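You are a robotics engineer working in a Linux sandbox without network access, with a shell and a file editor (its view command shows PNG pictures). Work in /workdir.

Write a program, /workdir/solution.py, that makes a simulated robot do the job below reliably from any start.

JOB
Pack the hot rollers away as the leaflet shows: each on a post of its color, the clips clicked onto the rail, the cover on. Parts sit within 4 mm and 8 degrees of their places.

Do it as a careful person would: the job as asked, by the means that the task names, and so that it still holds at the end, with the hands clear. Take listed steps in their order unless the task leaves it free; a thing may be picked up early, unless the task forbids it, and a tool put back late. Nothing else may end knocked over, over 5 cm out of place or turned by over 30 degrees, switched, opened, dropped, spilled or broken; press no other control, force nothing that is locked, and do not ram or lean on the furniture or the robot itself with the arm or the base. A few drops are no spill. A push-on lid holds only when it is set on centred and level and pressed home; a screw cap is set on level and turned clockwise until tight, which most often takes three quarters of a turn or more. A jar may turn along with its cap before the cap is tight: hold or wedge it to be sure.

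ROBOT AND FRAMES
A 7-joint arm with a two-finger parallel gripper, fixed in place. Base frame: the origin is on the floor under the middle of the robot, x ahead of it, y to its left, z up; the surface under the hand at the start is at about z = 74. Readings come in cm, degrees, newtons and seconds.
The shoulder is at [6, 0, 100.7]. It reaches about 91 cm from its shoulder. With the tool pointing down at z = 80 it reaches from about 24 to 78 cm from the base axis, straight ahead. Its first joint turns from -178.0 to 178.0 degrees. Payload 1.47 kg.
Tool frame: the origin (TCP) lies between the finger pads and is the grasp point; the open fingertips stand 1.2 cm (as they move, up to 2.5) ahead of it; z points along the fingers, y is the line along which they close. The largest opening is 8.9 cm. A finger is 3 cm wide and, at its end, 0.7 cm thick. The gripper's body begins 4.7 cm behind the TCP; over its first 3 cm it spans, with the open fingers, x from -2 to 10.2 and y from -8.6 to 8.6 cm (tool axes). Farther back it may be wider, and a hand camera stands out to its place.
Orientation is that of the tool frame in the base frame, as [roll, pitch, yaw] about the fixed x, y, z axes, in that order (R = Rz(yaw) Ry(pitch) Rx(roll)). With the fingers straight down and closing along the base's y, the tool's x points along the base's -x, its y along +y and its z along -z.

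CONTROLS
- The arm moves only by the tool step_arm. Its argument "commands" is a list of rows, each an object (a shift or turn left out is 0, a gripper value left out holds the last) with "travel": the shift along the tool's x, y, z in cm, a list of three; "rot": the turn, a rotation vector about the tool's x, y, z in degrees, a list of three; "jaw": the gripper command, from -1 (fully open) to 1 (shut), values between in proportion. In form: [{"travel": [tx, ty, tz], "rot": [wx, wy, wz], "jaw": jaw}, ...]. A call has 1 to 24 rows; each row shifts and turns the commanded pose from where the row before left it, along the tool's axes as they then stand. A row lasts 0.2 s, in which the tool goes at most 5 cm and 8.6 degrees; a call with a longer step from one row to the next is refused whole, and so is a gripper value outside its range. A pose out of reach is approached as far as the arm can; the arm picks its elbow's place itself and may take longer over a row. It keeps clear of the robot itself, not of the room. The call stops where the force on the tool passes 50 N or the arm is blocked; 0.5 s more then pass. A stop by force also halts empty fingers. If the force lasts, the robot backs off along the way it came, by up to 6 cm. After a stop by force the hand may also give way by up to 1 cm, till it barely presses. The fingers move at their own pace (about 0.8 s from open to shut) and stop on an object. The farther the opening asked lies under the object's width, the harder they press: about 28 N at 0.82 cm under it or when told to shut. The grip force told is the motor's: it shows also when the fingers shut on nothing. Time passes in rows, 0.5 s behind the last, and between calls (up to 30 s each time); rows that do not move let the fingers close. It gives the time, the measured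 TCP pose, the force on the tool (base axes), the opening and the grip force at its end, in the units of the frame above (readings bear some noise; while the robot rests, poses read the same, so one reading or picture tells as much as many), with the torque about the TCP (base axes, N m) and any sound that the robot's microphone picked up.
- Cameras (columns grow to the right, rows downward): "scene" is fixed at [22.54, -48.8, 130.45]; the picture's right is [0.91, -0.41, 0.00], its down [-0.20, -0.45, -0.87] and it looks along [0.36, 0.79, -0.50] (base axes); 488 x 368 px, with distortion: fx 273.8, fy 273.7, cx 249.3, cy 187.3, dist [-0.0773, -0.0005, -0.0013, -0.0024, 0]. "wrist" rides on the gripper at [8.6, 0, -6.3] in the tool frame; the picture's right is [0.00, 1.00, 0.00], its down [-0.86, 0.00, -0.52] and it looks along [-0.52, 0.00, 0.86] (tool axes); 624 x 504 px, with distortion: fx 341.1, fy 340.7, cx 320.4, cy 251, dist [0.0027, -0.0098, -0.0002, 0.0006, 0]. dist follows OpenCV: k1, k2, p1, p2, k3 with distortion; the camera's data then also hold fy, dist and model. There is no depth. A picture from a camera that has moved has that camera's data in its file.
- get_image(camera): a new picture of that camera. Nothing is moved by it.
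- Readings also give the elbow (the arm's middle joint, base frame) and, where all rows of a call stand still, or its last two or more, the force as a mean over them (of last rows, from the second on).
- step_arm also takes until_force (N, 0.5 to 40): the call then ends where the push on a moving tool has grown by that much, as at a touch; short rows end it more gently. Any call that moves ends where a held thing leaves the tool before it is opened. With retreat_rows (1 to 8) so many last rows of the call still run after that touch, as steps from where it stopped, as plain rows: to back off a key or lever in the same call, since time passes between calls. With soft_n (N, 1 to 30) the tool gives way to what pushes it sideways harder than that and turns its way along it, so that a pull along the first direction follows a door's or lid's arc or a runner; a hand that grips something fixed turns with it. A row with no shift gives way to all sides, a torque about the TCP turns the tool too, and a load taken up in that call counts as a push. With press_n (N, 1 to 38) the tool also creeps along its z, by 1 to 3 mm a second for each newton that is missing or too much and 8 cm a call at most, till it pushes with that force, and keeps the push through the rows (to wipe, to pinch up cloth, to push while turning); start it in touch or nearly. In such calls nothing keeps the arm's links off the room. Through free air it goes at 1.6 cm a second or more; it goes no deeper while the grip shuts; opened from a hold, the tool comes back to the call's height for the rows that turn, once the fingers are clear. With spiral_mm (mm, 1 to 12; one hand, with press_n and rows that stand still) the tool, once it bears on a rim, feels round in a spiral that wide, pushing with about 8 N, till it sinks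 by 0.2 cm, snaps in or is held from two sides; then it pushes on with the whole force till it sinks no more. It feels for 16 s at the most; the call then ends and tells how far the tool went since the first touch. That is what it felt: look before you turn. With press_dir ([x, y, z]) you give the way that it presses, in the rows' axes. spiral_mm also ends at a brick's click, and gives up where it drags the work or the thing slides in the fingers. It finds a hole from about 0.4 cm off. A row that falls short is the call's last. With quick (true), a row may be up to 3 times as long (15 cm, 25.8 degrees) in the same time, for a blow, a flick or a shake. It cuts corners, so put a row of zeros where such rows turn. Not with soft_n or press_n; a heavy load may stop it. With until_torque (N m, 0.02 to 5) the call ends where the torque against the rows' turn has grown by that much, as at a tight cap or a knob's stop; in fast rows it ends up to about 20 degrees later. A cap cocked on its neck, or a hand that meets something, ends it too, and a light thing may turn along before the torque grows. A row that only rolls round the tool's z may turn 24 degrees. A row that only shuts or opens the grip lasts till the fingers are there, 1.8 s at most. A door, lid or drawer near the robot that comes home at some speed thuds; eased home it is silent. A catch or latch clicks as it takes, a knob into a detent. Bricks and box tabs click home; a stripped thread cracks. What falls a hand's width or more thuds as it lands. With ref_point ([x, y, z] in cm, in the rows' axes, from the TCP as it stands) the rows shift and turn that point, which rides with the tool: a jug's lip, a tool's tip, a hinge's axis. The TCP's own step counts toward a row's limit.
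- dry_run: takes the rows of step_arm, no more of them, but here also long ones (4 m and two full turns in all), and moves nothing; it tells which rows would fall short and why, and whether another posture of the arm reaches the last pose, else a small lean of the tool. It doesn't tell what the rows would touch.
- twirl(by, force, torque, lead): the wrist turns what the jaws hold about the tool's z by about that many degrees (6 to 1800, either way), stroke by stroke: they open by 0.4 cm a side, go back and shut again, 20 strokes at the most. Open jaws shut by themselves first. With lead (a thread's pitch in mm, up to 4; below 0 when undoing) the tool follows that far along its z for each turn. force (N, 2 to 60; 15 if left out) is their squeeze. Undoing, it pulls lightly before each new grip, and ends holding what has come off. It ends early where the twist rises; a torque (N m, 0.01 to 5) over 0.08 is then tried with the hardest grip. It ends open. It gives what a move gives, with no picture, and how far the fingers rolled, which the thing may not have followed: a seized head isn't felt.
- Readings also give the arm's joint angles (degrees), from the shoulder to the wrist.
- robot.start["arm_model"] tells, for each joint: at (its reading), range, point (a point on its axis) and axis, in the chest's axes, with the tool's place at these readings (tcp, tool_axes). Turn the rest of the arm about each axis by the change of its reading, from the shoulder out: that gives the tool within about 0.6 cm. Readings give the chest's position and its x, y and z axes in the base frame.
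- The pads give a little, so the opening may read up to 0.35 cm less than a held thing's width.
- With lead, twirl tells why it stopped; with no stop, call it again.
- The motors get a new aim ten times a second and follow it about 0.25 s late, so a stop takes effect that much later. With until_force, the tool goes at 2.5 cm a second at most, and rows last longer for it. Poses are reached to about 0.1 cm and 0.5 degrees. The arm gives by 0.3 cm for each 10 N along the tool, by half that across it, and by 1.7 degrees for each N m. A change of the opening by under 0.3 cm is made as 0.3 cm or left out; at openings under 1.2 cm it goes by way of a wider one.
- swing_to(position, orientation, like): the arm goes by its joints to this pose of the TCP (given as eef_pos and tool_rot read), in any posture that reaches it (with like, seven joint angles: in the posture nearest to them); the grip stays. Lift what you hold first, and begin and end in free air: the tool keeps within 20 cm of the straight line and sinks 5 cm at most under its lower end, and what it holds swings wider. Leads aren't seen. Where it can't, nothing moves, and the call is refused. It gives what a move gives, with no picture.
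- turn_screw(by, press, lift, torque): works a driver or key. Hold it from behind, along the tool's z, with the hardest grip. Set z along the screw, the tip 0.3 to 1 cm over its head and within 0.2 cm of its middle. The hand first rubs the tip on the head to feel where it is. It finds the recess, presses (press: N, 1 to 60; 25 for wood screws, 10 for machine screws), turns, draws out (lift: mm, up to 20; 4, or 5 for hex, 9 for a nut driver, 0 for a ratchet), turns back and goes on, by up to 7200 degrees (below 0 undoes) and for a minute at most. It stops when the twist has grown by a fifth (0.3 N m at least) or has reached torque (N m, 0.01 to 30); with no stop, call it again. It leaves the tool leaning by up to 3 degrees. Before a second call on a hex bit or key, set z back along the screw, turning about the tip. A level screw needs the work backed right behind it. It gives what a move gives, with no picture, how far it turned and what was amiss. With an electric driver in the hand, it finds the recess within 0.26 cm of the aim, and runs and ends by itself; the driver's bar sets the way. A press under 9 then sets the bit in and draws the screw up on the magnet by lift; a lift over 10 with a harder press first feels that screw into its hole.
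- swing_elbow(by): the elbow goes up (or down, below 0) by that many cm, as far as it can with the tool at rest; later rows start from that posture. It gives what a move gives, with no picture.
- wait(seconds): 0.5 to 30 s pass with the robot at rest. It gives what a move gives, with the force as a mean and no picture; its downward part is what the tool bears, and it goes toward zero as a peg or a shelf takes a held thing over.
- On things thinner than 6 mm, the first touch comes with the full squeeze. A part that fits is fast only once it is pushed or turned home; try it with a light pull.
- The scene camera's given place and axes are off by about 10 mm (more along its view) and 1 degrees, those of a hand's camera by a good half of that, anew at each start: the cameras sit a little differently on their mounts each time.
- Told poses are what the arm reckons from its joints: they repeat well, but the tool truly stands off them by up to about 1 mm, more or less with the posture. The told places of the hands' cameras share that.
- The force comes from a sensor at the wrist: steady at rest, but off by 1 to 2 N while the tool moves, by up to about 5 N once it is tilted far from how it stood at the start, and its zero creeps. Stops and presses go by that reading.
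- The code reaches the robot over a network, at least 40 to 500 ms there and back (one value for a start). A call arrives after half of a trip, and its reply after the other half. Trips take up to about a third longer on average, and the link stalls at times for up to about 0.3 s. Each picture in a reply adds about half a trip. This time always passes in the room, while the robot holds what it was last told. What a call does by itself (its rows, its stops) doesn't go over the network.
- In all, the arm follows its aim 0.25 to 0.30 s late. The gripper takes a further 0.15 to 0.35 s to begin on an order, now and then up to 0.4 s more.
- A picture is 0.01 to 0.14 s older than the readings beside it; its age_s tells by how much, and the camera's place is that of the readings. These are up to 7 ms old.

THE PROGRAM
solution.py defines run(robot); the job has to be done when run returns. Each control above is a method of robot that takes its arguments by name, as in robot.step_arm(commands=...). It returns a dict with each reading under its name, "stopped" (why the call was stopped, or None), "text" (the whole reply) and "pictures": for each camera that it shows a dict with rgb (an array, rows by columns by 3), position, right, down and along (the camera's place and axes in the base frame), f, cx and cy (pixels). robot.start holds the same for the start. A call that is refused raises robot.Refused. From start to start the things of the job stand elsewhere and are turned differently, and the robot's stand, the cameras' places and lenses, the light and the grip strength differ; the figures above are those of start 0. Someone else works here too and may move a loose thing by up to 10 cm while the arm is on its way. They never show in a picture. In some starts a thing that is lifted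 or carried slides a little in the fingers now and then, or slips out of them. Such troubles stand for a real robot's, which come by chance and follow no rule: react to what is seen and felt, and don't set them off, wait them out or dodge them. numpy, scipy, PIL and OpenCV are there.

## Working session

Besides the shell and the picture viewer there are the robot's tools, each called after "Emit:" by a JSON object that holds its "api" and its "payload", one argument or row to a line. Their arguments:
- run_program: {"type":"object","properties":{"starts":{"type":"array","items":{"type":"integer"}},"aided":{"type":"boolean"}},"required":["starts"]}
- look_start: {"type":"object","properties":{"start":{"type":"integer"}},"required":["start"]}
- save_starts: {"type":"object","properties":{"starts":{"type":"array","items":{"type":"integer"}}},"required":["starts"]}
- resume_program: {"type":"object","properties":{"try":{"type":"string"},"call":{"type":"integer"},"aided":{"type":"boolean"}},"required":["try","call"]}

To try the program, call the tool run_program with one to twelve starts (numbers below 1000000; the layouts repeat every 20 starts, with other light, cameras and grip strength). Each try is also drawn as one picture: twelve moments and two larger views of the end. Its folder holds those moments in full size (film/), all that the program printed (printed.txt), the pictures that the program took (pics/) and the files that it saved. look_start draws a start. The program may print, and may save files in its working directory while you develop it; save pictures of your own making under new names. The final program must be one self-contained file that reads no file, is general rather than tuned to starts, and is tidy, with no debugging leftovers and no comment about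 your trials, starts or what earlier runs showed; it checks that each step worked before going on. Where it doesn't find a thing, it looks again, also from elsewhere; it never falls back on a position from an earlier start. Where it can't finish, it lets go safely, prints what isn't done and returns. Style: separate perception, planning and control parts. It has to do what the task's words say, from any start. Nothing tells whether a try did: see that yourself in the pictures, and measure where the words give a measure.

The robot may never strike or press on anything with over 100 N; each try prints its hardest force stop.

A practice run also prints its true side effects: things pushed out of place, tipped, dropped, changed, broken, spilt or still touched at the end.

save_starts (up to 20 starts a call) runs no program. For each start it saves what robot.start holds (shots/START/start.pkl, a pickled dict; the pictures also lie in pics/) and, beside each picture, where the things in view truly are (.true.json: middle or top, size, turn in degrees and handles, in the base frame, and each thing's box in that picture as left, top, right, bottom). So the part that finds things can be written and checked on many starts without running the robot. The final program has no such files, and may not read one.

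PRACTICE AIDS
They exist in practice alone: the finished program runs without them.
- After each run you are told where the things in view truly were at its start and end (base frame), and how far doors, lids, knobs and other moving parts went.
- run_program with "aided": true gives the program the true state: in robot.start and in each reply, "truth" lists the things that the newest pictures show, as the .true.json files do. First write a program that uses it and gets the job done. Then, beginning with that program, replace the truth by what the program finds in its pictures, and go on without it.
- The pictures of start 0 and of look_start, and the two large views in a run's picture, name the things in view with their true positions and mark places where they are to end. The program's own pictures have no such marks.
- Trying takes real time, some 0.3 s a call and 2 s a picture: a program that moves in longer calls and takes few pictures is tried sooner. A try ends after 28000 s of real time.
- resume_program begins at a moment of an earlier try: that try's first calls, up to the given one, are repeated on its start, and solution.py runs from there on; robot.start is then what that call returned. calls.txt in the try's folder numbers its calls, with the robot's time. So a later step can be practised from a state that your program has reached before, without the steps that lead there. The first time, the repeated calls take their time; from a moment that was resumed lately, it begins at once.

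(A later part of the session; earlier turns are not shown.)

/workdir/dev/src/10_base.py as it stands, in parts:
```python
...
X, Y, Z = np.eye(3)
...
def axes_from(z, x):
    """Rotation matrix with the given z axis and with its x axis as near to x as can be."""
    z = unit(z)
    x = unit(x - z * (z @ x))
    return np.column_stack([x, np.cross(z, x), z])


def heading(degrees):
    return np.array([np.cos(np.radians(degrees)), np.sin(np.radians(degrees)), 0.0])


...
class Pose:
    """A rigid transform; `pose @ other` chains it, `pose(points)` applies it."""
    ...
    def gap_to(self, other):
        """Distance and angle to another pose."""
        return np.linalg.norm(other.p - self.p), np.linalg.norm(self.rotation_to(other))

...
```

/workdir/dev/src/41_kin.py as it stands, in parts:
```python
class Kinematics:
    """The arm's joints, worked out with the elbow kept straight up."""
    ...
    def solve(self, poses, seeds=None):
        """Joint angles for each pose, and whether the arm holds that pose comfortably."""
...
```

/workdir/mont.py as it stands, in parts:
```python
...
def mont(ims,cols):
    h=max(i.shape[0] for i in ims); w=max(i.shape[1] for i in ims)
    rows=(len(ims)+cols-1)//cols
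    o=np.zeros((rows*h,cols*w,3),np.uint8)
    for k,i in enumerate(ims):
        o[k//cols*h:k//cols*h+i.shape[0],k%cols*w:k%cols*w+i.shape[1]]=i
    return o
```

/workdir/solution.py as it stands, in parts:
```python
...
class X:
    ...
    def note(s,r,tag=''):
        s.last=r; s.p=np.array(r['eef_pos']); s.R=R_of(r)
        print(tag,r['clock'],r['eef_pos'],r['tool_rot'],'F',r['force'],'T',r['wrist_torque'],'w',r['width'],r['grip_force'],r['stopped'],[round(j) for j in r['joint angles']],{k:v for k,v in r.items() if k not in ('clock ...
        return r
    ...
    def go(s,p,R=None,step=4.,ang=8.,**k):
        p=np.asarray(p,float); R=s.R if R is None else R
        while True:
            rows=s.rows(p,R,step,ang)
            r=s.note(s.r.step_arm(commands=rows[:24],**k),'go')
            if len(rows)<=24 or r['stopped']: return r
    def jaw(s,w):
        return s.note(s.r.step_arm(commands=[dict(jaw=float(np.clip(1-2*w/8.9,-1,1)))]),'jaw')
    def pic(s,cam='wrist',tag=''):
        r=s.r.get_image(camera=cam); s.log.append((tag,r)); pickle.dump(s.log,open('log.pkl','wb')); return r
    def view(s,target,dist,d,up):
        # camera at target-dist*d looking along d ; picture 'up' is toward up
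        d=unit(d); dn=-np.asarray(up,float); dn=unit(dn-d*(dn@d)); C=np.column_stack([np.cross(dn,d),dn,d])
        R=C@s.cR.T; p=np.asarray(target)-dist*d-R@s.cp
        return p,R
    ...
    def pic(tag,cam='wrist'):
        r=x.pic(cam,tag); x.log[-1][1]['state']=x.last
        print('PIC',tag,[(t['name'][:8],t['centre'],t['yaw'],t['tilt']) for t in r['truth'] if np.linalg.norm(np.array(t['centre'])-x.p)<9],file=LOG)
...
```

```bash
cd /workdir; cat dev/src/10_base.py; cat dev/src/41_kin.py; cat /tmp/t.py
```

```text
"""Packs a hot roller set: rollers on their posts, clips on the rail, cover on top.

Lengths are in cm, forces in newtons, angles in degrees unless a name says otherwise.
Sections: geometry, product data, perception, planning, control, and the job itself.
"""
import itertools
from dataclasses import dataclass, field

import cv2
import numpy as np
from scipy import ndimage
from scipy.optimize import least_squares
from scipy.spatial import ConvexHull
from scipy.spatial.transform import Rotation


# ======================================================================================
# Geometry
# ======================================================================================

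X, Y, Z = np.eye(3)


def unit(v):
    v = np.asarray(v, float)
    return v / (np.linalg.norm(v, axis=-1, keepdims=True) + 1e-12)


def turn(axis, degrees):
    """Rotation matrix about an axis."""
    return cv2.Rodrigues(unit(axis) * np.radians(degrees))[0]


def angle(a, b):
    """Angle between two directions."""
    return np.degrees(np.arccos(np.clip(unit(a) @ unit(b), -1, 1)))


def align(a, b):
    """The smallest rotation that takes direction a to direction b."""
    return turn(np.cross(a, b) + 1e-9 * np.cross(a, [0.6, 0.64, 0.48]), angle(a, b))


def axes_from(z, x):
    """Rotation matrix with the given z axis and with its x axis as near to x as can be."""
    z = unit(z)
    x = unit(x - z * (z @ x))
    return np.column_stack([x, np.cross(z, x), z])


def heading(degrees):
    return np.array([np.cos(np.radians(degrees)), np.sin(np.radians(degrees)), 0.0])


def grid(*ranges):
    """All combinations of the given coordinates, as rows."""
    return np.stack(np.meshgrid(*ranges, indexing="ij"), -1).reshape(-1, len(ranges))


class Pose:
    """A rigid transform; `pose @ other` chains it, `pose(points)` applies it."""

    def __init__(self, R=np.eye(3), p=(0.0, 0.0, 0.0)):
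        self.R, self.p = np.asarray(R, float), np.asarray(p, float)

    def __matmul__(self, other):
        return Pose(self.R @ other.R, self.R @ other.p + self.p)

    def __call__(self, points):
        return np.asarray(points, float) @ self.R.T + self.p

    def local(self, points):
        return (np.asarray(points, float) - self.p) @ self.R

    def inverse(self):
        return Pose(self.R.T, -self.R.T @ self.p)

    def shifted(self, by):
        return Pose(self.R, self.p + by)

    def rotation_to(self, other):
        """Rotation vector, in this pose's own axes, that turns it into the other."""
        return Rotation.from_matrix(self.R.T @ other.R).as_rotvec(degrees=True)

    def gap_to(self, other):
        """Distance and angle to another pose."""
        return np.linalg.norm(other.p - self.p), np.linalg.norm(self.rotation_to(other))

    def toward(self, other, share):
        rotation = Rotation.from_rotvec(share * self.rotation_to(other), degrees=True)
        return Pose(self.R @ rotation.as_matrix(), self.p + share * (other.p - self.p))


def box(x, y, z):
    """Corners of a box given by its three ranges."""
    return grid(x, y, z).astype(float)


def drum(radius, z, centre=(0.0, 0.0), sides=32):
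    """Corners of an upright prism that stands for a cylinder."""
    ring = np.array([heading(a)[:2] for a in np.arange(sides) * 360 / sides])
    return np.array([[*(radius * r + centre), height] for height in z for r in ring])


class Solid:
    """A union of convex pieces, with points sampled along its outer edges."""

    def __init__(self, pieces, spacing=0.25):
        self.pieces = pieces
        self.corners = np.vstack(pieces)
        self.radius = np.linalg.norm(self.corners, axis=1).max()
        hulls = [ConvexHull(piece) for piece in pieces]
        planes = [np.unique(hull.equations.round(6), axis=0) for hull in hulls]
        most = max(map(len, planes))
        self.planes = np.array([np.resize(p, (most, 4)) for p in planes])
        edges = np.array([e for hull in hulls for e in self._edges(hull, spacing)])
        point, _, one, other = edges.transpose(1, 0, 2)
        outer = np.ones(len(edges), bool)
        for a, b in ((one, other), (other, one)):
            into_face = unit(a * (a * b).sum(1, keepdims=True) - b)
            outer &= self.distance(point + 0.02 * a + 0.02 * into_face) > 0
        self.edge_point, self.edge_tangent, *self.edge_faces = edges[outer].transpose(1, 0, 2)
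        self.edge_sharp = (one * other).sum(1)[outer] < 0.75

    @staticmethod
    def _edges(hull, spacing):
        for i, neighbours in enumerate(hull.neighbors):
            for j in neighbours[neighbours > i]:
                one, other = hull.equations[i, :3], hull.equations[j, :3]
                if one @ other < 0.9999:
                    a, b = hull.points[np.intersect1d(hull.simplices[i], hull.simplices[j])]
                    count = max(1, round(np.linalg.norm(b - a) / spacing))
                    for share in (np.arange(count) + 0.5) / count:
                        yield a + share * (b - a), unit(b - a), one, other

    def _heights(self, points):
        flat = self.planes.reshape(-1, 4)
        return (points @ flat[:, :3].T + flat[:, 3]).reshape(len(points), *self.planes.shape[:2])

    def distance(self, points):
        """Signed distance of points from the surface (a lower bound beyond corners)."""
        return self._heights(points).max(2).min(1)

    def blocks(self, origin, ends):
        """Whether the solid cuts each segment from the origin to one of the ends."""
        start = self._heights(origin[None])
        rise = self._heights(ends) - start
        crossing = -start / np.where(np.abs(rise) < 1e-9, 1e-9, rise)
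        enter = np.where(rise <= -1e-9, crossing, 0).max(2)
        leave = np.where(rise > -1e-9, crossing, 1).min(2)
        return (np.maximum(enter, 0) < np.minimum(leave, 1)).any(1)

    def skin(self, spacing):
        """Points spread over the surface, for clearance tests."""
        points = [self.corners]
        for piece in self.pieces:
            for a, b, c in piece[ConvexHull(piece).simplices]:
                n = int(np.ceil(np.linalg.norm([b - a, c - a, c - b], axis=1).max() / spacing * 2))
                shares = grid(range(n + 1), range(n + 1)) / n
                points.append(a + shares[shares.sum(1) <= 1.001] @ [b - a, c - a])
        points = np.vstack(points)
        points = points[self.distance(points) > -0.02]
        return points[np.unique(np.floor(points / spacing + 0.5), axis=0, return_index=True)[1]]
class Kinematics:
    """The arm's joints, worked out with the elbow kept straight up."""

    FREE = [0, 1, 3, 4, 5, 6]

    def __init__(self, start):
        model = start["arm_model"]
        chest = Pose(np.transpose(start["chest axes"]), start["chest position"])
        self.zero = np.array(model["at"], float)
        self.limits = np.array(model["range"], float)
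        self.axes = unit(np.array(model["axis"]) @ chest.R.T)
        self.points = chest(model["point"])
        u, _, v = np.linalg.svd(np.transpose(model["tool_axes"]))
        self.tool = chest @ Pose(u @ v, model["tcp"])
        self.shoulder = self.points[0]

    def _chain(self, joints):
        """Tool rotations and positions, joint axes and joint points for rows of angles."""
        R, p = np.tile(np.eye(3), (len(joints), 1, 1)), np.zeros((len(joints), 3))
        axes, points = [], []
        for axis, point, q in zip(self.axes, self.points, np.radians(joints - self.zero).T):
            axes.append(R @ axis)
            points.append(R @ point + p)
            K = np.cross(np.eye(3), axis)
            R = R @ (np.eye(3) + np.sin(q)[:, None, None] * K
                     + (1 - np.cos(q))[:, None, None] * (K @ K))
            p = points[-1] - R @ point
        return R @ self.tool.R, R @ self.tool.p + p, np.stack(axes, 1), np.stack(points, 1)

    def poses(self, joints):
        R, p, _, _ = self._chain(np.atleast_2d(joints))
        return [Pose(*pair) for pair in zip(R, p)]

    def forearm(self, joints):
        """Points along the wrist and the near half of the forearm."""
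        points = self._chain(np.atleast_2d(joints))[3]
        elbow, wrist, flange = points[:, 3], points[:, 5], points[:, 6]
        return np.stack([wrist, (wrist + flange) / 2, 0.8 * wrist + 0.2 * elbow,
                         0.6 * wrist + 0.4 * elbow], 1)

    def _guess(self, R, p):
        """Joint angles that come near each pose, from the arm's plane alone."""
        wrist = p - 24.7 * R[:, :, 2] - self.shoulder
        joints = np.zeros((len(p), 7))
        joints[:, 0] = np.degrees(np.arctan2(wrist[:, 1], wrist[:, 0]))
        reach = np.linalg.norm(wrist[:, :2], axis=1)
        joints[:, 1] = np.interp(reach, [25, 45, 65, 72], [-20, 10, 50, 70])
        joints[:, 3] = np.interp(reach, [25, 45, 65, 72], [155, 120, 65, 35])
        axes = self._chain(joints)[2]
        along, hinge, tool_z = axes[:, 4], axes[:, 5], R[:, :, 2]
        wanted = unit(np.cross(along, tool_z))
        joints[:, 4] = np.degrees(np.arctan2((np.cross(hinge, wanted) * along).sum(1),
                                             (hinge * wanted).sum(1)))
        joints[:, 5] = np.degrees(np.arccos(np.clip((along * tool_z).sum(1), -1, 1)))
        near = self._chain(joints)[0]
        joints[:, 6] = np.degrees(np.arctan2((R[:, :, 0] * near[:, :, 1]).sum(1),
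                                             (R[:, :, 0] * near[:, :, 0]).sum(1)))
        return joints

    def solve(self, poses, seeds=None):
        """Joint angles for each pose, and whether the arm holds that pose comfortably."""
        R, p = np.array([pose.R for pose in poses]), np.array([pose.p for pose in poses])
        joints = self._guess(R, p) if seeds is None else np.array(seeds, float)
        for _ in range(25):
            now_R, now_p, axes, points = self._chain(joints)
            spin = Rotation.from_matrix(R @ now_R.transpose(0, 2, 1)).as_rotvec()
            error = np.hstack([p - now_p, 25 * spin])
            if np.abs(error).max() < 0.01:
                break
            J = np.concatenate([np.cross(axes, now_p[:, None] - points), 25 * axes], 2)[:, self.FREE]
            step = np.linalg.solve(J @ J.transpose(0, 2, 1) + np.eye(6), J @ error[:, :, None])[:, :, 0]
            largest = np.abs(step).max(1, keepdims=True)
            joints[:, self.FREE] += np.degrees(step * np.minimum(1, 0.4 / (largest + 1e-9)))
        if seeds is None:
            joints[:, 6] = (joints[:, 6] + 180) % 360 - 180
        room = np.minimum(joints - self.limits[:, 0], self.limits[:, 1] - joints).min(1)
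        good = (np.abs(error).max(1) < 0.05) & (room > 6) & (joints[:, 3] > 24)
        return joints, good & (joints[:, 5] > 12) & (np.abs(joints[:, 4]) < 125)
exec(open('dev/src/10_base.py').read()); exec(open('dev/src/41_kin.py').read())
import pickle,time
np.set_printoptions(suppress=True,precision=1,linewidth=150)
st=pickle.load(open('shots/2/start.pkl','rb')); K=Kinematics(st)
print(K.poses(np.array([56.5,-44.9,-86.5,143,-56.8,57.2,-79]))[0].p, K.shoulder)
for r in (25,30,40,55,65,68,70,71,72):
    P=[Pose(axes_from(-Z,heading(a)),[6+r,0,78]) for a in (0,90,-160)]; q,g=K.solve(P); print(r,q[0],q[1:,6],g)
for t in (15,30,45,55):
    rs=np.arange(70,92,.25); P=[Pose(axes_from(-Z*np.cos(np.radians(t))+X*np.sin(np.radians(t)),X),[6+r,0,85]) for r in rs]; q,g=K.solve(P); print(t,rs[g].max(),q[g][-1])
P=[Pose(turn(heading(b),45)@axes_from(-Z,heading(a)),[6+r,0,78]) for a in range(0,360,15) for b in range(0,360,30) for r in (35,50,65)]
t=time.time(); q,g=K.solve(P); print(len(P),g.reshape(24,12,3).mean(0).T,time.time()-t)
for j4 in (0,10,15,20,24,30,40): 
    pts=K._chain(np.array([[0,0,0,j4,0,0,0.]]))[3][0]; print(j4,np.linalg.norm(pts[5]-pts[0]))
```

```bash
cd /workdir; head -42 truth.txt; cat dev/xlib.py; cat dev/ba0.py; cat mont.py
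```

```text
0 [41.11, -14.19, 107.82] [-179.9, 0.0, 180.0] [0.0, 0.02, 100.71] [ 22.54 -48.8  130.45] 341.1 (504, 624, 3) [-36.4, -19.9, 11.9, 118.2, 4.0, 81.3, 154.2]
    large purple roller [68.7, 2.6, 78.0] [3.7, 3.5, 6.2] -112.0 0 [74.9, 81.1]
    large purple roller [44.7, 11.6, 78.0] [3.7, 3.5, 6.2] -42.0 0 [74.9, 81.1]
    medium teal roller [59.8, -6.6, 75.4] [3.0, 2.9, 6.2] 0.0 90 [73.4, 77.5]
    medium teal roller [59.7, 13.5, 78.0] [3.0, 2.9, 6.2] 48.0 0 [74.9, 81.1]
    small pink roller [34.9, 9.9, 78.0] [2.3, 2.2, 6.2] 155.0 0 [74.9, 81.1]
    small pink roller [67.4, 12.3, 78.0] [2.3, 2.2, 6.2] -180.0 0 [74.9, 81.1]
    small pink roller [53.1, 17.8, 78.0] [2.3, 2.2, 6.2] -150.0 0 [74.9, 81.1]
    clear cover [47.2, 67.0, 79.8] [21.6, 17.6, 9.8] 42.0 0 [74.9, 84.7]
    claw clip [33.4, 33.3, 75.6] [1.8, 2.3, 3.6] 180.0 119 [73.8, 77.3]
    claw clip [37.5, 30.1, 75.8] [1.8, 2.3, 3.6] 20.0 90 [74.9, 76.7]
    claw clip [49.1, -4.3, 75.4] [1.8, 2.3, 3.6] -112.0 93 [73.9, 76.8]
    claw clip [49.0, 1.0, 75.8] [1.8, 2.3, 3.6] -19.0 90 [74.9, 76.7]
    claw clip [61.7, 4.9, 75.8] [1.8, 2.3, 3.6] -108.0 90 [74.9, 76.7]
    claw clip [32.7, 15.1, 75.3] [1.8, 2.3, 3.6] 180.0 75 [73.8, 76.7]
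    claw clip [38.2, 22.9, 75.8] [1.8, 2.3, 3.6] 149.0 90 [74.9, 76.7]
1 [28.46, 40.24, 108.41] [-179.9, 0.0, -180.0] [0.01, -0.01, 100.71] [ 40.42 -48.91 146.24] 341.1 (504, 624, 3) [60.2, -3.4, 0.7, 101.5, 0.0, 81.9, -119.2]
    large purple roller [72.8, 3.8, 78.0] [3.7, 3.5, 6.2] -121.0 0 [74.9, 81.1]
    large purple roller [43.9, 12.3, 78.0] [3.7, 3.5, 6.2] 85.0 0 [74.9, 81.1]
    medium teal roller [61.0, 14.9, 78.0] [3.0, 2.9, 6.2] -179.0 0 [74.9, 81.1]
    medium teal roller [65.7, -4.7, 78.0] [3.0, 2.9, 6.2] 33.0 0 [74.9, 81.1]
    small pink roller [40.6, 6.0, 78.0] [2.3, 2.2, 6.2] -86.0 0 [74.9, 81.1]
    small pink roller [59.4, 0.8, 78.0] [2.3, 2.2, 6.2] 109.0 0 [74.9, 81.1]
    small pink roller [55.1, 12.6, 78.0] [2.3, 2.2, 6.2] -110.0 0 [74.9, 81.1]
    clear cover [57.4, 63.8, 79.8] [21.6, 17.6, 9.8] 74.0 0 [74.9, 84.7]
    claw clip [43.7, 28.2, 75.8] [1.8, 2.3, 3.6] -157.0 90 [74.9, 76.7]
    claw clip [46.3, 47.5, 75.8] [1.8, 2.3, 3.6] -169.0 90 [74.9, 76.7]
    claw clip [51.2, -6.1, 75.8] [1.8, 2.3, 3.6] -177.0 90 [74.9, 76.7]
    claw clip [37.8, 30.2, 75.4] [1.8, 2.3, 3.6] -138.0 92 [73.9, 76.8]
    claw clip [43.3, 18.9, 75.8] [1.8, 2.3, 3.6] -144.0 90 [74.9, 76.7]
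    claw clip [42.2, -4.6, 75.8] [1.8, 2.3, 3.6] 2.0 90 [74.9, 76.7]
    claw clip [56.0, -7.9, 75.8] [1.8, 2.3, 3.6] -81.0 90 [74.9, 76.7]
    roller heater [59.0, 31.0, 79.1] [23.2, 19.2, 8.4] -90.0 0 [74.9, 83.3]
2 [35.79, -12.58, 110.09] [-180.0, 0.0, -179.9] [-0.0, 0.0, 100.69] [ 22.47 -49.5  145.86] 341.1 (504, 624, 3) [-94.0, -49.5, 42.3, 120.0, 31.2, 99.3, 122.1]
    large purple roller [54.0, -56.3, 78.0] [3.7, 3.5, 6.2] 165.0 0 [74.9, 81.1]
    large purple roller [50.6, -48.3, 78.0] [3.7, 3.5, 6.2] -96.0 0 [74.9, 81.1]
    medium teal roller [37.4, -41.9, 78.0] [3.0, 2.9, 6.2] -132.0 0 [74.9, 81.1]
    medium teal roller [45.2, -40.7, 78.0] [3.0, 2.9, 6.2] -86.0 0 [74.9, 81.1]
    small pink roller [25.1, -48.6, 78.0] [2.3, 2.2, 6.2] 69.0 0 [74.9, 81.1]
    small pink roller [30.2, -30.9, 78.0] [2.3, 2.2, 6.2] -110.0 0 [74.9, 81.1]
    small pink roller [57.9, -44.7, 78.0] [2.3, 2.2, 6.2] -102.0 0 [74.9, 81.1]
    clear cover [44.3, 14.9, 79.8] [21.6, 17.6, 9.8] 180.0 0 [74.9, 84.7]
import numpy as np, pickle, time, os, json
from scipy.spatial.transform import Rotation as Rot
def R_of(r): return Rot.from_euler('xyz', r['tool_rot'], degrees=True).as_matrix()
def unit(v): v=np.asarray(v,float); return v/np.linalg.norm(v)
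def frame(z,x):
    z=unit(z); x=np.asarray(x,float); x=unit(x-z*(x@z)); return np.column_stack([x,np.cross(z,x),z])
LOG=open('log.txt','w') if 'runs' in os.getcwd() else None
class X:
    def __init__(s,robot):
        s.r=robot; s.last=robot.start; s.log=[]
        s.p=np.array(s.last['eef_pos']); s.R=R_of(s.last)
        c=robot.start['pictures']['wrist']
        s.cp=s.R.T@(c['position']-s.p); s.cR=s.R.T@np.column_stack([c['right'],c['down'],c['along']])
    def note(s,r,tag=''):
        s.last=r; s.p=np.array(r['eef_pos']); s.R=R_of(r)
        print(tag,r['clock'],r['eef_pos'],r['tool_rot'],'F',r['force'],'T',r['wrist_torque'],'w',r['width'],r['grip_force'],r['stopped'],[round(j) for j in r['joint angles']],{k:v for k,v in r.items() if k not in ('clock','eef_pos','tool_rot','force','wrist_torque','width','grip_force','stopped','pictures','joint angles','text','truth','elbow','chest position','chest axes',"joints allow a turn about the tool's z of")},file=LOG,flush=True)
        return r
    def rows(s,p,R,step=4.,ang=8.):
        rv=Rot.from_matrix(s.R.T@R).as_rotvec()
        n=int(max(1,np.ceil(np.linalg.norm(p-s.p)/step),np.ceil(np.degrees(np.linalg.norm(rv))/ang)))
        out=[];Rc=s.R
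        for i in range(n):
            out.append(dict(travel=list(map(float,Rc.T@(p-s.p)/n)),rot=list(map(float,np.degrees(rv)/n))))
            Rc=Rc@Rot.from_rotvec(rv/n).as_matrix()
        return out
    def go(s,p,R=None,step=4.,ang=8.,**k):
        p=np.asarray(p,float); R=s.R if R is None else R
        while True:
            rows=s.rows(p,R,step,ang)
            r=s.note(s.r.step_arm(commands=rows[:24],**k),'go')
            if len(rows)<=24 or r['stopped']: return r
    def jaw(s,w):
        return s.note(s.r.step_arm(commands=[dict(jaw=float(np.clip(1-2*w/8.9,-1,1)))]),'jaw')
    def pic(s,cam='wrist',tag=''):
        r=s.r.get_image(camera=cam); s.log.append((tag,r)); pickle.dump(s.log,open('log.pkl','wb')); return r
    def view(s,target,dist,d,up):
        # camera at target-dist*d looking along d ; picture 'up' is toward up
        d=unit(d); dn=-np.asarray(up,float); dn=unit(dn-d*(dn@d)); C=np.column_stack([np.cross(dn,d),dn,d])
        R=C@s.cR.T; p=np.asarray(target)-dist*d-R@s.cp
        return p,R
import sys,pickle,cv2,numpy as np
sys.path.insert(0,'dev'); sys.path.insert(0,'.')
from xlib import *
from scipy.optimize import least_squares
from scipy.ndimage import map_coordinates
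L=pickle.load(open('runs/003_start2/log.pkl','rb'))
P={t:r['pictures']['wrist'] for t,r in L if t}
for t,r in L:
    if t and t[0] in 'hk':
        s=r['state']; R=R_of(s); c=P[t]
        print(t,(R.T@(c['position']-s['eef_pos'])).round(3),(R.T@c['along']).round(4),(R.T@c['right']).round(4))
def cam(c,d):
    C=np.column_stack([c['right'],c['down'],c['along']]); U,_,V=np.linalg.svd(C); C=U@V
    return c['position']+C@d[:3], C@Rot.from_rotvec(d[3:6]).as_matrix()
def proj(c,d,X):
    o,C=cam(c,d); q=(X-o)@C; x=q[...,0]/q[...,2]; y=q[...,1]/q[...,2]; k1,k2,p1,p2,_=c['dist']; r=x*x+y*y; g=1+k1*r+k2*r*r
    return np.stack([c['f']*(x*g+2*p1*x*y+p2*(r+2*x*x))+c['cx'],c['fy']*(y*g+p1*(r+2*y*y)+2*p2*x*y)+c['cy']],-1)
HR=Rot.from_euler('z',-90,degrees=True).as_matrix(); H0=np.array([44,-19,0.])
W=lambda X:X@HR.T+H0
discs=np.array([[7.5,-.4,1.7],[7.5,5.2,1.7],[2.3,-.4,1.35],[-2.7,-.4,1.35],[-7.7,-.4,1.35],[-1.1,5.2,2.05],[-7.3,5.2,2.05]])
pr=np.array([.75,.75,.5,.5,.5,1,1])
views=['h%d'%i for i in range(10)]
a=np.linspace(0,2*np.pi,48,endpoint=False); circ=np.stack([np.cos(a),np.sin(a),0*a],1)
def pts(x):
    D=x[7:].reshape(7,3); return np.stack([W(np.array([d[0],d[1],x[6]])+d[2]*circ) for d in D])
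def sat(c):
    f=c['rgb'].astype(np.float32); w=np.median(f[f.min(2)>150],0); f=f/w; return (f.max(2)-f.min(2))/(f.max(2)+.1)
S={t:sat(P[t]) for t in views}
x=np.r_[np.zeros(6),78.,discs.ravel()]
for it,rng in enumerate([16,12,8,5,3,2,2]):
    obs=[]
    for t in views:
        c=P[t]; X=pts(x); uv=proj(c,x,X); tg=np.roll(uv,-1,1)-np.roll(uv,1,1); n=np.stack([tg[...,1],-tg[...,0]],-1); n/=np.linalg.norm(n,axis=-1,keepdims=True)
        n*=np.sign(((uv-uv.mean(1,keepdims=True))*n).sum(-1))[...,None]
        s=np.arange(-rng,rng+.01,.25); q=uv[...,None,:]+s[:,None]*n[...,None,:]
        v=lambda o:map_coordinates(S[t],[q[...,1]+o*n[...,1:2],q[...,0]+o*n[...,0:1]],order=1)
        g=v(-1)-v(1); k=g.argmax(-1); gm=g.max(-1); wv=np.clip(g-.6*gm[...,None],0,None)*(abs(s-s[k][...,None])<2); off=(wv*s).sum(-1)/(wv.sum(-1)+1e-9)
        o,_=cam(c,x); ok=gm>.15
        for d,r in zip(x[7:].reshape(7,3),pr):
            for z in np.linspace(x[6],83.3,14):
                p=X+(o-X)*((z-x[6])/(o[2]-x[6])); ok&=np.linalg.norm((p-W(np.array([d[0],d[1],0])))[...,:2],axis=-1)>r+.15
        obs.append((t,ok,(uv+off[...,None]*n)[ok],n[ok]))
    def res(x):
        X=pts(x); return np.concatenate([((proj(P[t],x,X[ok])-u)*n).sum(-1) for t,ok,u,n in obs])
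    r=least_squares(res,x,loss='soft_l1',f_scale=.5,x_scale='jac'); x=r.x
    print(it,len(r.fun),np.median(abs(r.fun)),x[:3].round(3),np.degrees(x[3:6]).round(2),x[6].round(3))
print(x[7:].reshape(7,3).round(3))
for t,ok,u,n in obs:
    e=((proj(P[t],x,pts(x)[ok])-u)*n).sum(-1); m=abs(e)<2; print(t,np.linalg.lstsq(n[m],e[m],rcond=None)[0].round(2),np.median(abs(e)).round(2))
np.save('dev/cal2.npy',x)
import sys,cv2,numpy as np
def mont(ims,cols):
    h=max(i.shape[0] for i in ims); w=max(i.shape[1] for i in ims)
    rows=(len(ims)+cols-1)//cols
    o=np.zeros((rows*h,cols*w,3),np.uint8)
    for k,i in enumerate(ims):
        o[k//cols*h:k//cols*h+i.shape[0],k%cols*w:k%cols*w+i.shape[1]]=i
    return o
```

View /workdir/start0/pics/000_scene.png

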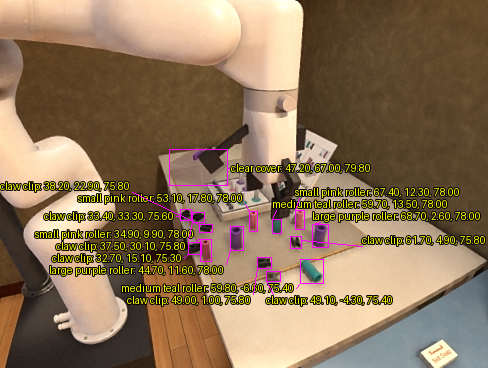

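View /workdir/start0/pics/000_wrist.png

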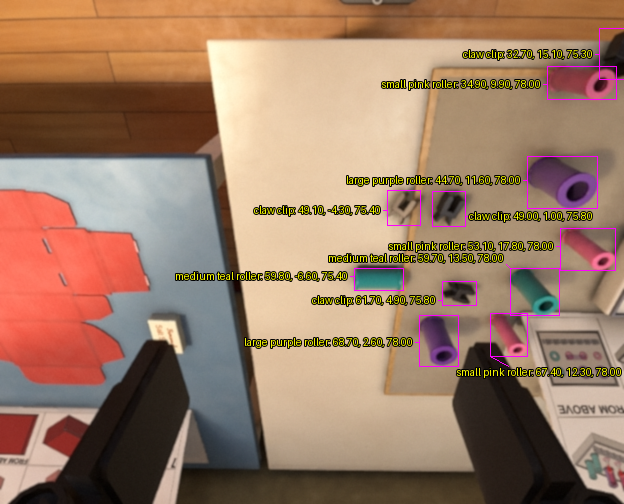

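```bash
cd /workdir; python -c "
import pickle,cv2,numpy as np
from mont import mont
ims=[]
for s in range(20):
    st=pickle.load(open(f'shots/{s}/start.pkl','rb')); im=st['pictures']['scene']['rgb'][:,:,::-1].copy(); im=cv2.resize(im,(390,294),interpolation=cv2.INTER_AREA); cv2.putText(im,str(s),(5,25),0,1,(0,255,255),2); ims.append(im)
cv2.imwrite('v/a.png',mont(ims,5))
L=pickle.load(open('runs/003_start2/log.pkl','rb'))
P={t:r['pictures']['wrist'] for t,r in L if t}
print(list(P))
cv2.imwrite('v/b.png',mont([P[t]['rgb'][:,:,::-1] for t in ['h0','h5','c0','c2','k0','k2']],3))
"; grep -E "heater|cover|^[0-9]" truth.txt | cut -c1-80 | awk '/^[0-9]/{printf "\n%s: ",$1;next}{printf "%s | ",$0}' | sed 's/  */ /g; s/\[21.6, 17.6, 9.8\]//; s/\[23.2, 19.2, 8.4\]//; s/ 0 \[74.9, 8[34].[37]\]//g'
```

```text
['h0', 'h1', 'h2', 'h3', 'h4', 'h5', 'h6', 'h7', 'h8', 'h9', 'c0', 'c1', 'c2', 'c3', 'r0', 'r1', 'k0', 'k1', 'k2', 'k3', 'w6', 'w4', 'w2.3', 'w0']

0: clear cover [47.2, 67.0, 79.8]  42.0 | 
1: clear cover [57.4, 63.8, 79.8]  74.0 | roller heater [59.0, 31.0, 79.1]  -90.0 | 
2: clear cover [44.3, 14.9, 79.8]  180.0 | roller heater [44.0, -19.0, 79.1]  -90.0 | 
3: clear cover [42.0, 70.6, 79.8]  -92.0 | 
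4: clear cover [-11.7, 40.1, 79.8]  104.0 | roller heater [19.0, 49.0, 79.1]  0.0 | 
5: clear cover [-11.2, 44.2, 79.8]  -10.0 | roller heater [19.0, 49.0, 79.1]  0.0 | 
6: clear cover [-6.2, 47.6, 79.8]  11.0 | roller heater [24.0, 49.0, 79.1]  0.0 | 
7: clear cover [7.6, 56.6, 79.8]  62.0 | 
8: clear cover [51.4, 68.1, 79.8]  -62.0 | roller heater [59.0, 41.0, 79.1]  -90.0 | 
9: clear cover [-10.1, 46.3, 79.8]  78.0 | roller heater [19.0, 49.0, 79.1]  0.0 | 
10: 
11: clear cover [2.8, 72.1, 79.8]  -121.0 | roller heater [26.9, 56.6, 79.1]  -45.0 | 
12: clear cover [50.0, 74.0, 79.8]  -33.0 | roller heater [54.0, 46.0, 79.1]  -90.0 | 
13: clear cover [55.1, 71.2, 79.8]  -93.0 | 
14: clear cover [45.4, 77.3, 79.8]  -49.0 | roller heater [54.0, 46.0, 79.1]  -90.0 | 
15: clear cover [4.6, 74.2, 79.8]  130.0 | roller heater [26.9, 56.6, 79.1]  -45.0 | 
16: clear cover [7.1, 65.3, 79.8]  135.0 | 
17: clear cover [35.7, 11.1, 79.8]  -153.0 | roller heater [44.0, -19.0, 79.1]  -90.0 | 
18: clear cover [-13.1, 40.1, 79.8]  -5.0 | 
19: clear cover [48.0, 66.6, 79.8]  -179.0 | 
```

View /workdir/v/a.png

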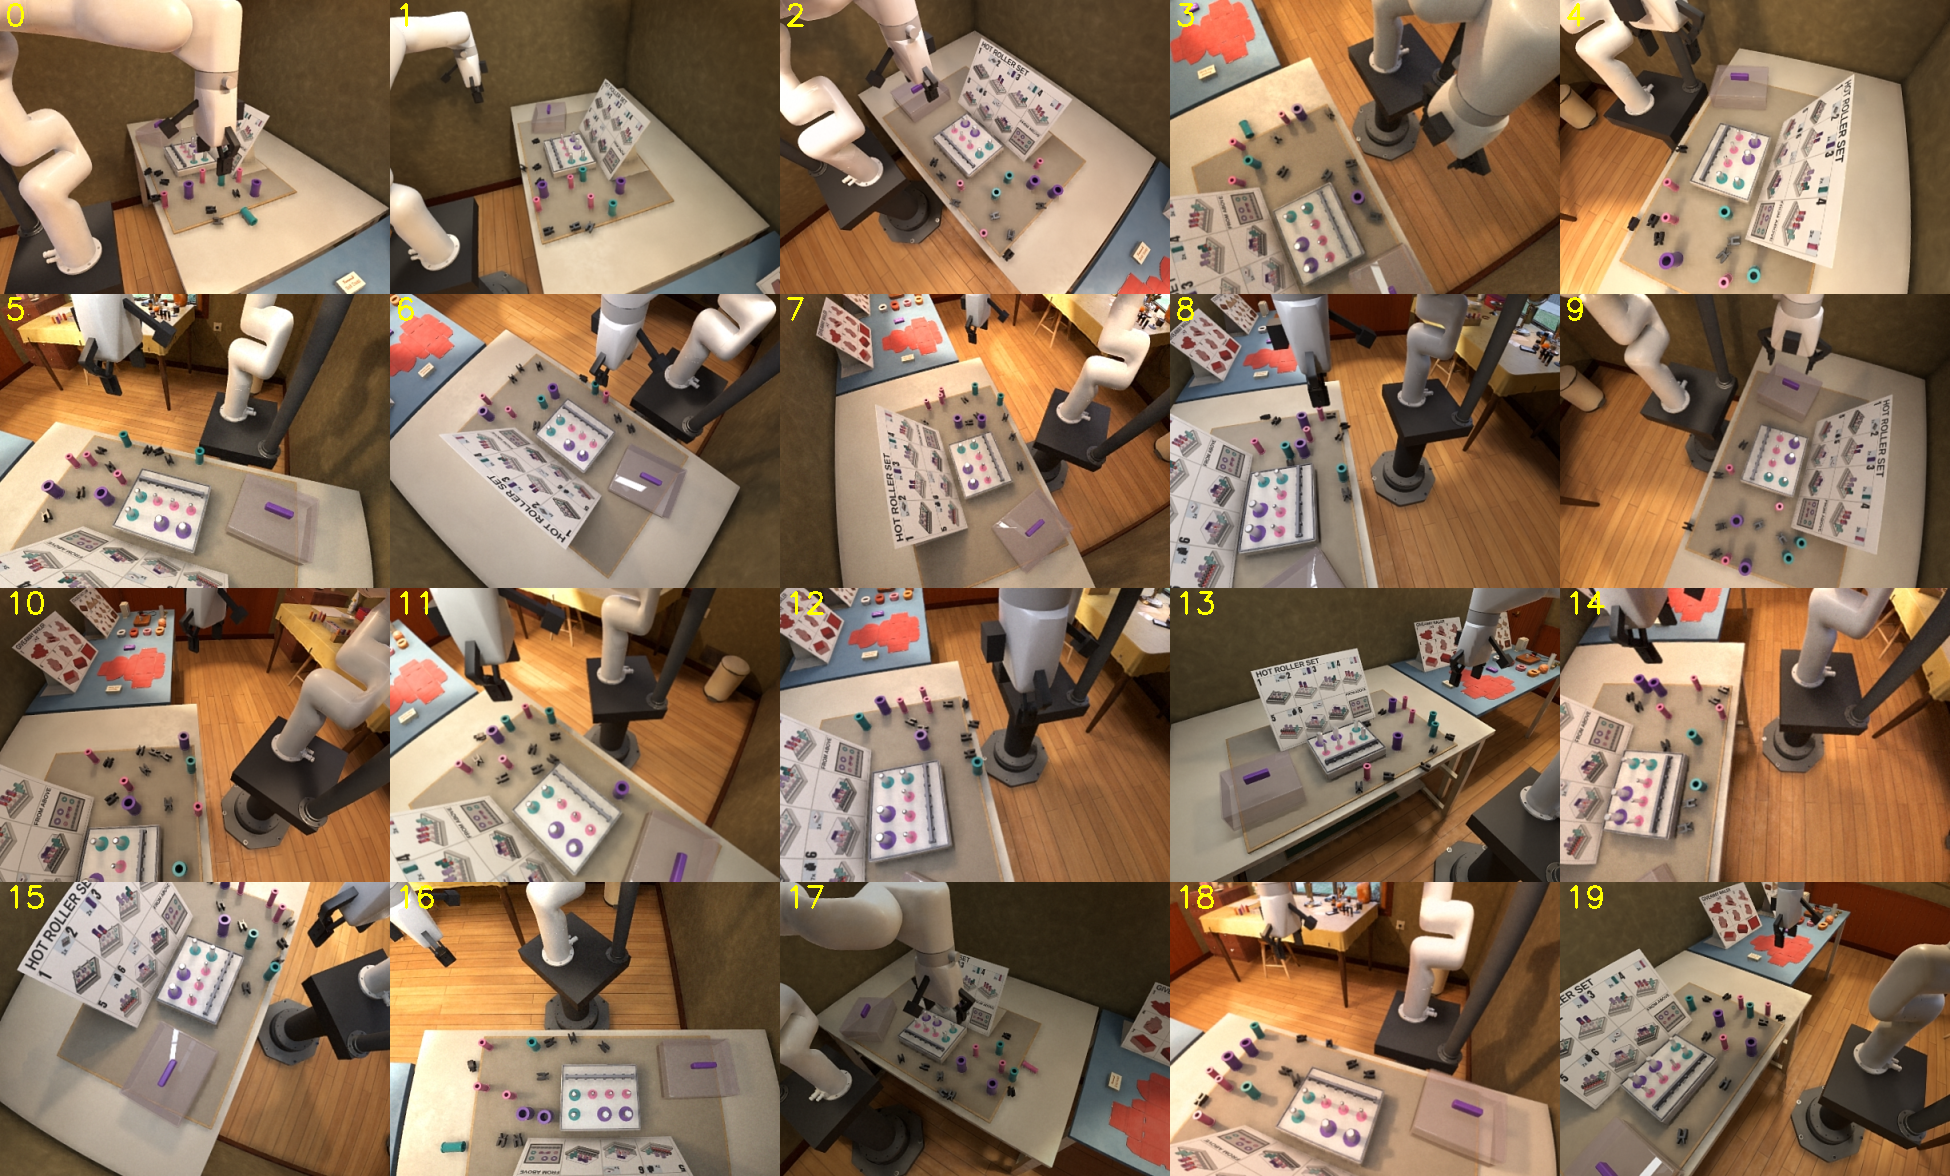

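View /workdir/v/b.png

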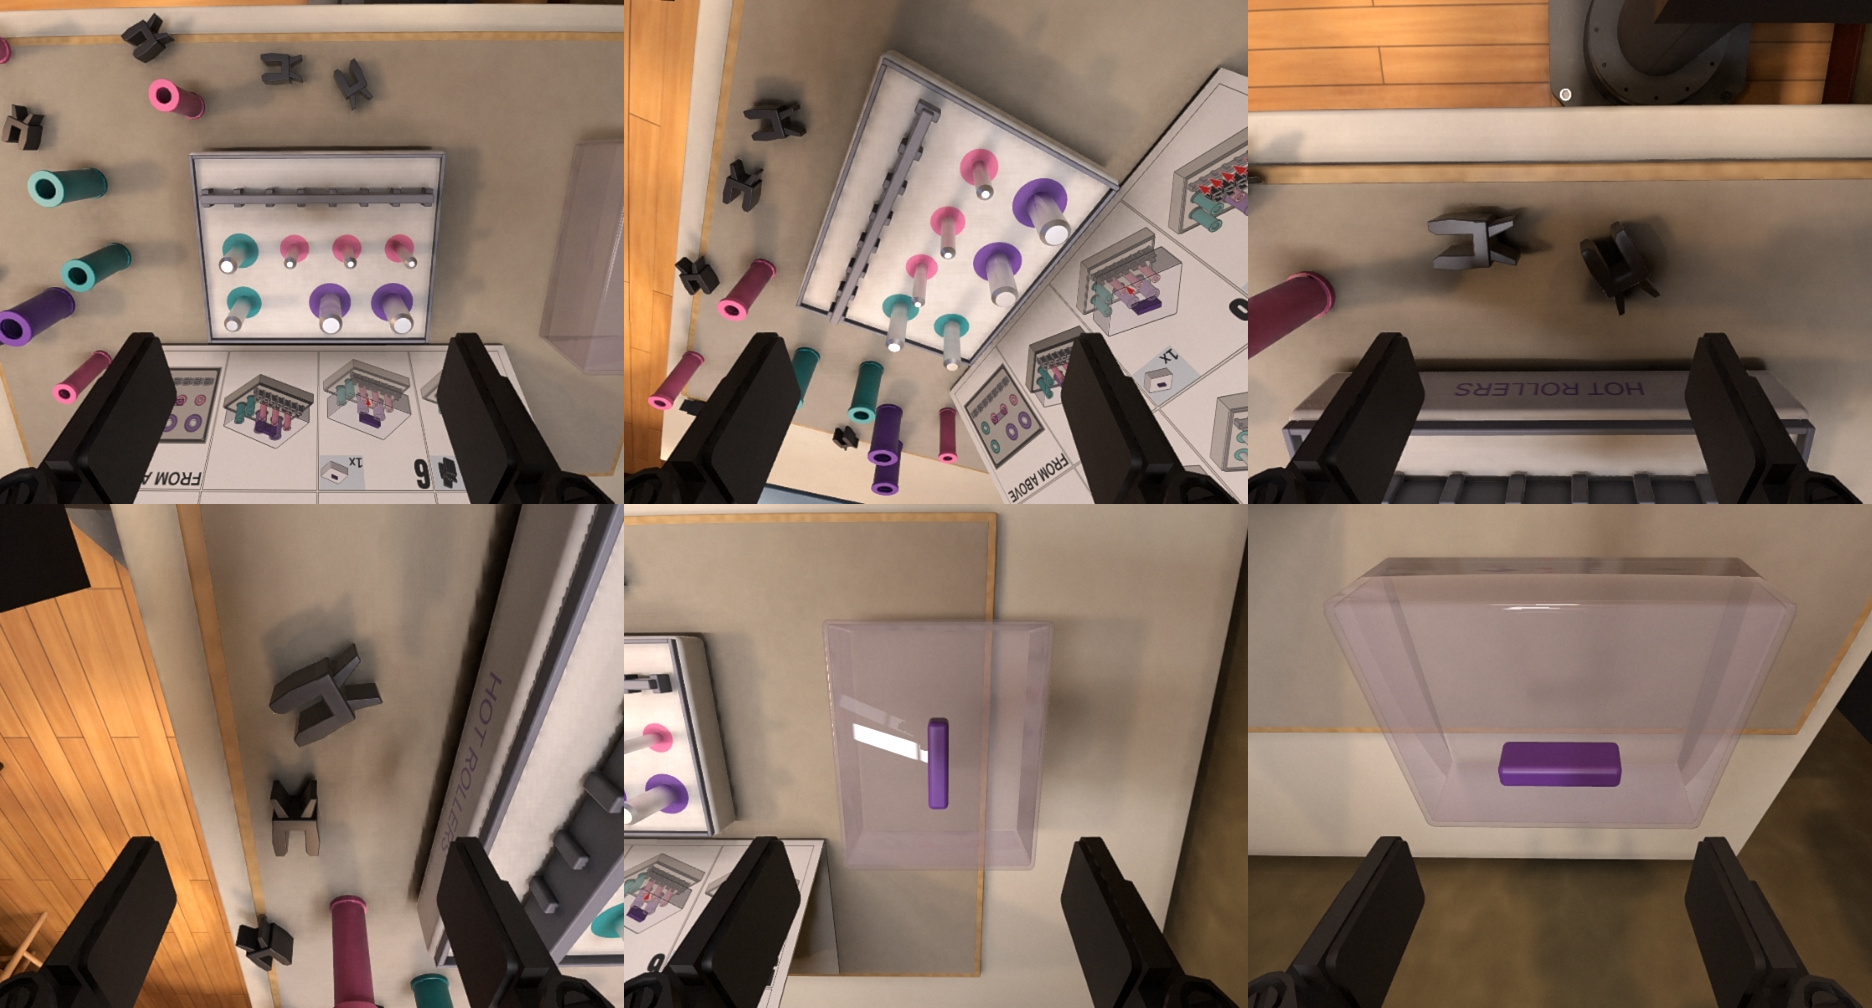

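```bash
cd /workdir; cat > dev/e6.py <<'EOF'
def run(robot):
    sys.path.insert(0,'/workdir/dev')
    import xlib
    x=xlib.X(robot); K=Kinematics(robot.start)
    def swing(P,seed=None):
        q,g=K.solve([P],seed)
        t0=x.last['clock']
        try:
            r=robot.swing_to(position=list(map(float,P.p)),orientation=list(map(float,Rotation.from_matrix(P.R).as_euler('xyz',degrees=True))),like=list(map(float,q[0])))
        except robot.Refused as e:
            print('refused',e); return
        x.note(r,'swing')
        print('swing dt %.1f'%(r['clock']-t0),'dq',(np.array(r['joint angles'])-q[0]).round(1),'err',np.round(P.gap_to(Pose(x.R,x.p)),2),r['stopped'])
    D=lambda a,p:Pose(axes_from(-Z,heading(a)),p)
    swing(D(-170,[36,-12,108]))
    swing(D(0,[36,-12,108]))
    swing(D(10,[36,-5,104]))
    swing(D(10,[36,-5,103]))
    swing(D(160,[36,-25,100]))
    swing(D(-160,[36,-25,100]))
    swing(D(0,[20,45,108]))
    swing(D(0,[30,-45,108]))
    # push on the heater from the cover's side
    swing(D(0,[40,-4.5,92]))
    x.jaw(0)
    x.go([40,-4.5,79.2])
    r=x.go([40,-8.5,79.2],until_force=25); print('push',r['eef_pos'],r['force'],r['stopped'])
    x.go([40,-4.5,79.2]); x.go([40,-4.5,98]); x.jaw(5)
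    r=x.pic('scene'); print([ (t['name'],t.get('middle'),t.get('turn')) for t in r['truth'] if 'heater' in t['name'] or 'cover' in t['name']] or r['truth'][:1])
    print(r['truth'][-1])
    swing(D(0,[44.3,14.9,92]))
    x.go([44.3,14.9,85.0],until_force=8); r=x.jaw(0); print('w',r['width'])
    x.pic(tag='g0')
    x.go([44.3,14.9,98]); r=robot.wait(seconds=1); print(r['mean force'],r['wrist_torque'])
    x.pic(tag='g1')
    swing(D(-90,[40,-19,99]))
    x.go([44,-19,97],D(-90,[0,0,0]).R); x.pic(tag='g2')
    x.go([44,-19,90]); x.pic(tag='g3')
    r=x.go([44,-19,87],until_force=8); print('set',r['eef_pos'],r['force'],r['stopped'],r.get('heard'))
    r=x.go([44,-19,87],until_force=25); print('set',r['eef_pos'],r['force'],r['stopped'],r.get('heard'))
    x.pic(tag='g4')
    r=x.go([44,-19,89.5],until_force=5); print('pull',r['eef_pos'],r['force'],r['stopped'],r.get('heard'))
    r=x.go([44,-19,87],until_force=8); print('set',r['eef_pos'],r['force'],r['stopped'],r.get('heard'))
    x.jaw(8.9); x.go([44,-19,100]); x.pic(tag='g5')
    x.go(*x.view([44,-19,80],30,[.5,0,-1],[1,0,0])); x.pic(tag='g6')
EOF
(cat dev/src/10_base.py dev/src/41_kin.py; echo "import sys"; cat dev/e6.py) > solution.py
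python - <<'EOF'
import pickle,numpy as np
for s in range(20):
    st=pickle.load(open(f'/workdir/shots/{s}/start.pkl','rb')); print(s,np.round(st['pictures']['scene']['position']),np.round(st['eef_pos']),end=' | ')
print(); print(open('/workdir/shots/2/pics/000_scene.true.json').read()[-700:])
EOF
```

```text
0 [ 23. -49. 130.] [ 41. -14. 108.] | 1 [ 40. -49. 146.] [ 28.  40. 108.] | 2 [ 22. -50. 146.] [ 36. -13. 110.] | 3 [ 40.  50. 146.] [ 21.  44. 107.] | 4 [ 39.  65. 130.] [ 15.  40. 111.] | 5 [  5.  64. 130.] [ 27.  37. 111.] | 6 [  5.  65. 146.] [ 19.  38. 108.] | 7 [ 22.  64. 146.] [ 52.   5. 104.] | 8 [ 40.  64. 130.] [ 42.  32. 108.] | 9 [ 39.  50. 146.] [  2.  46. 107.] | 10 [  6.  49. 130.] [ 38.  11. 107.] | 11 [ 22.  64. 130.] [ 33.  39. 110.] | 12 [ 40.  64. 130.] [ 28.  41. 107.] | 13 [  6.  64. 130.] [ 39.  10. 105.] | 14 [ 22.  49. 130.] [ 41.  22. 107.] | 15 [  5.  65. 130.] [ 15.  36. 104.] | 16 [ 40.  50. 146.] [ 39.  -0. 105.] | 17 [  6. -65. 146.] [ 33. -38. 110.] | 18 [  5.  64. 130.] [ 46.  16. 103.] | 19 [ 23.  49. 130.] [ 48. -10. 102.] | 
z": [74.9, 76.7], "box": [320, 254, 334, 262]}, {"name": "claw clip", "centre": [32.1, -47.0, 75.8], "size": [1.8, 2.3, 3.6], "yaw": 154.0, "tilt": 90, "foot_top_z": [74.9, 76.7], "box": [262, 264, 276, 276]}, {"name": "claw clip", "centre": [24.7, -33.9, 75.8], "size": [1.8, 2.3, 3.6], "yaw": 145.0, "tilt": 90, "foot_top_z": [74.9, 76.7], "box": [212, 248, 227, 260]}, {"name": "claw clip", "centre": [27.3, -22.1, 75.8], "size": [1.8, 2.3, 3.6], "yaw": 94.0, "tilt": 90, "foot_top_z": [74.9, 76.7], "box": [195, 213, 208, 227]}, {"name": "roller heater", "centre": [44.0, -19.0, 79.1], "size": [23.2, 19.2, 8.4], "yaw": -90.0, "tilt": 0, "foot_top_z": [74.9, 83.3], "box": [191, 141, 280, 224]}]}
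```

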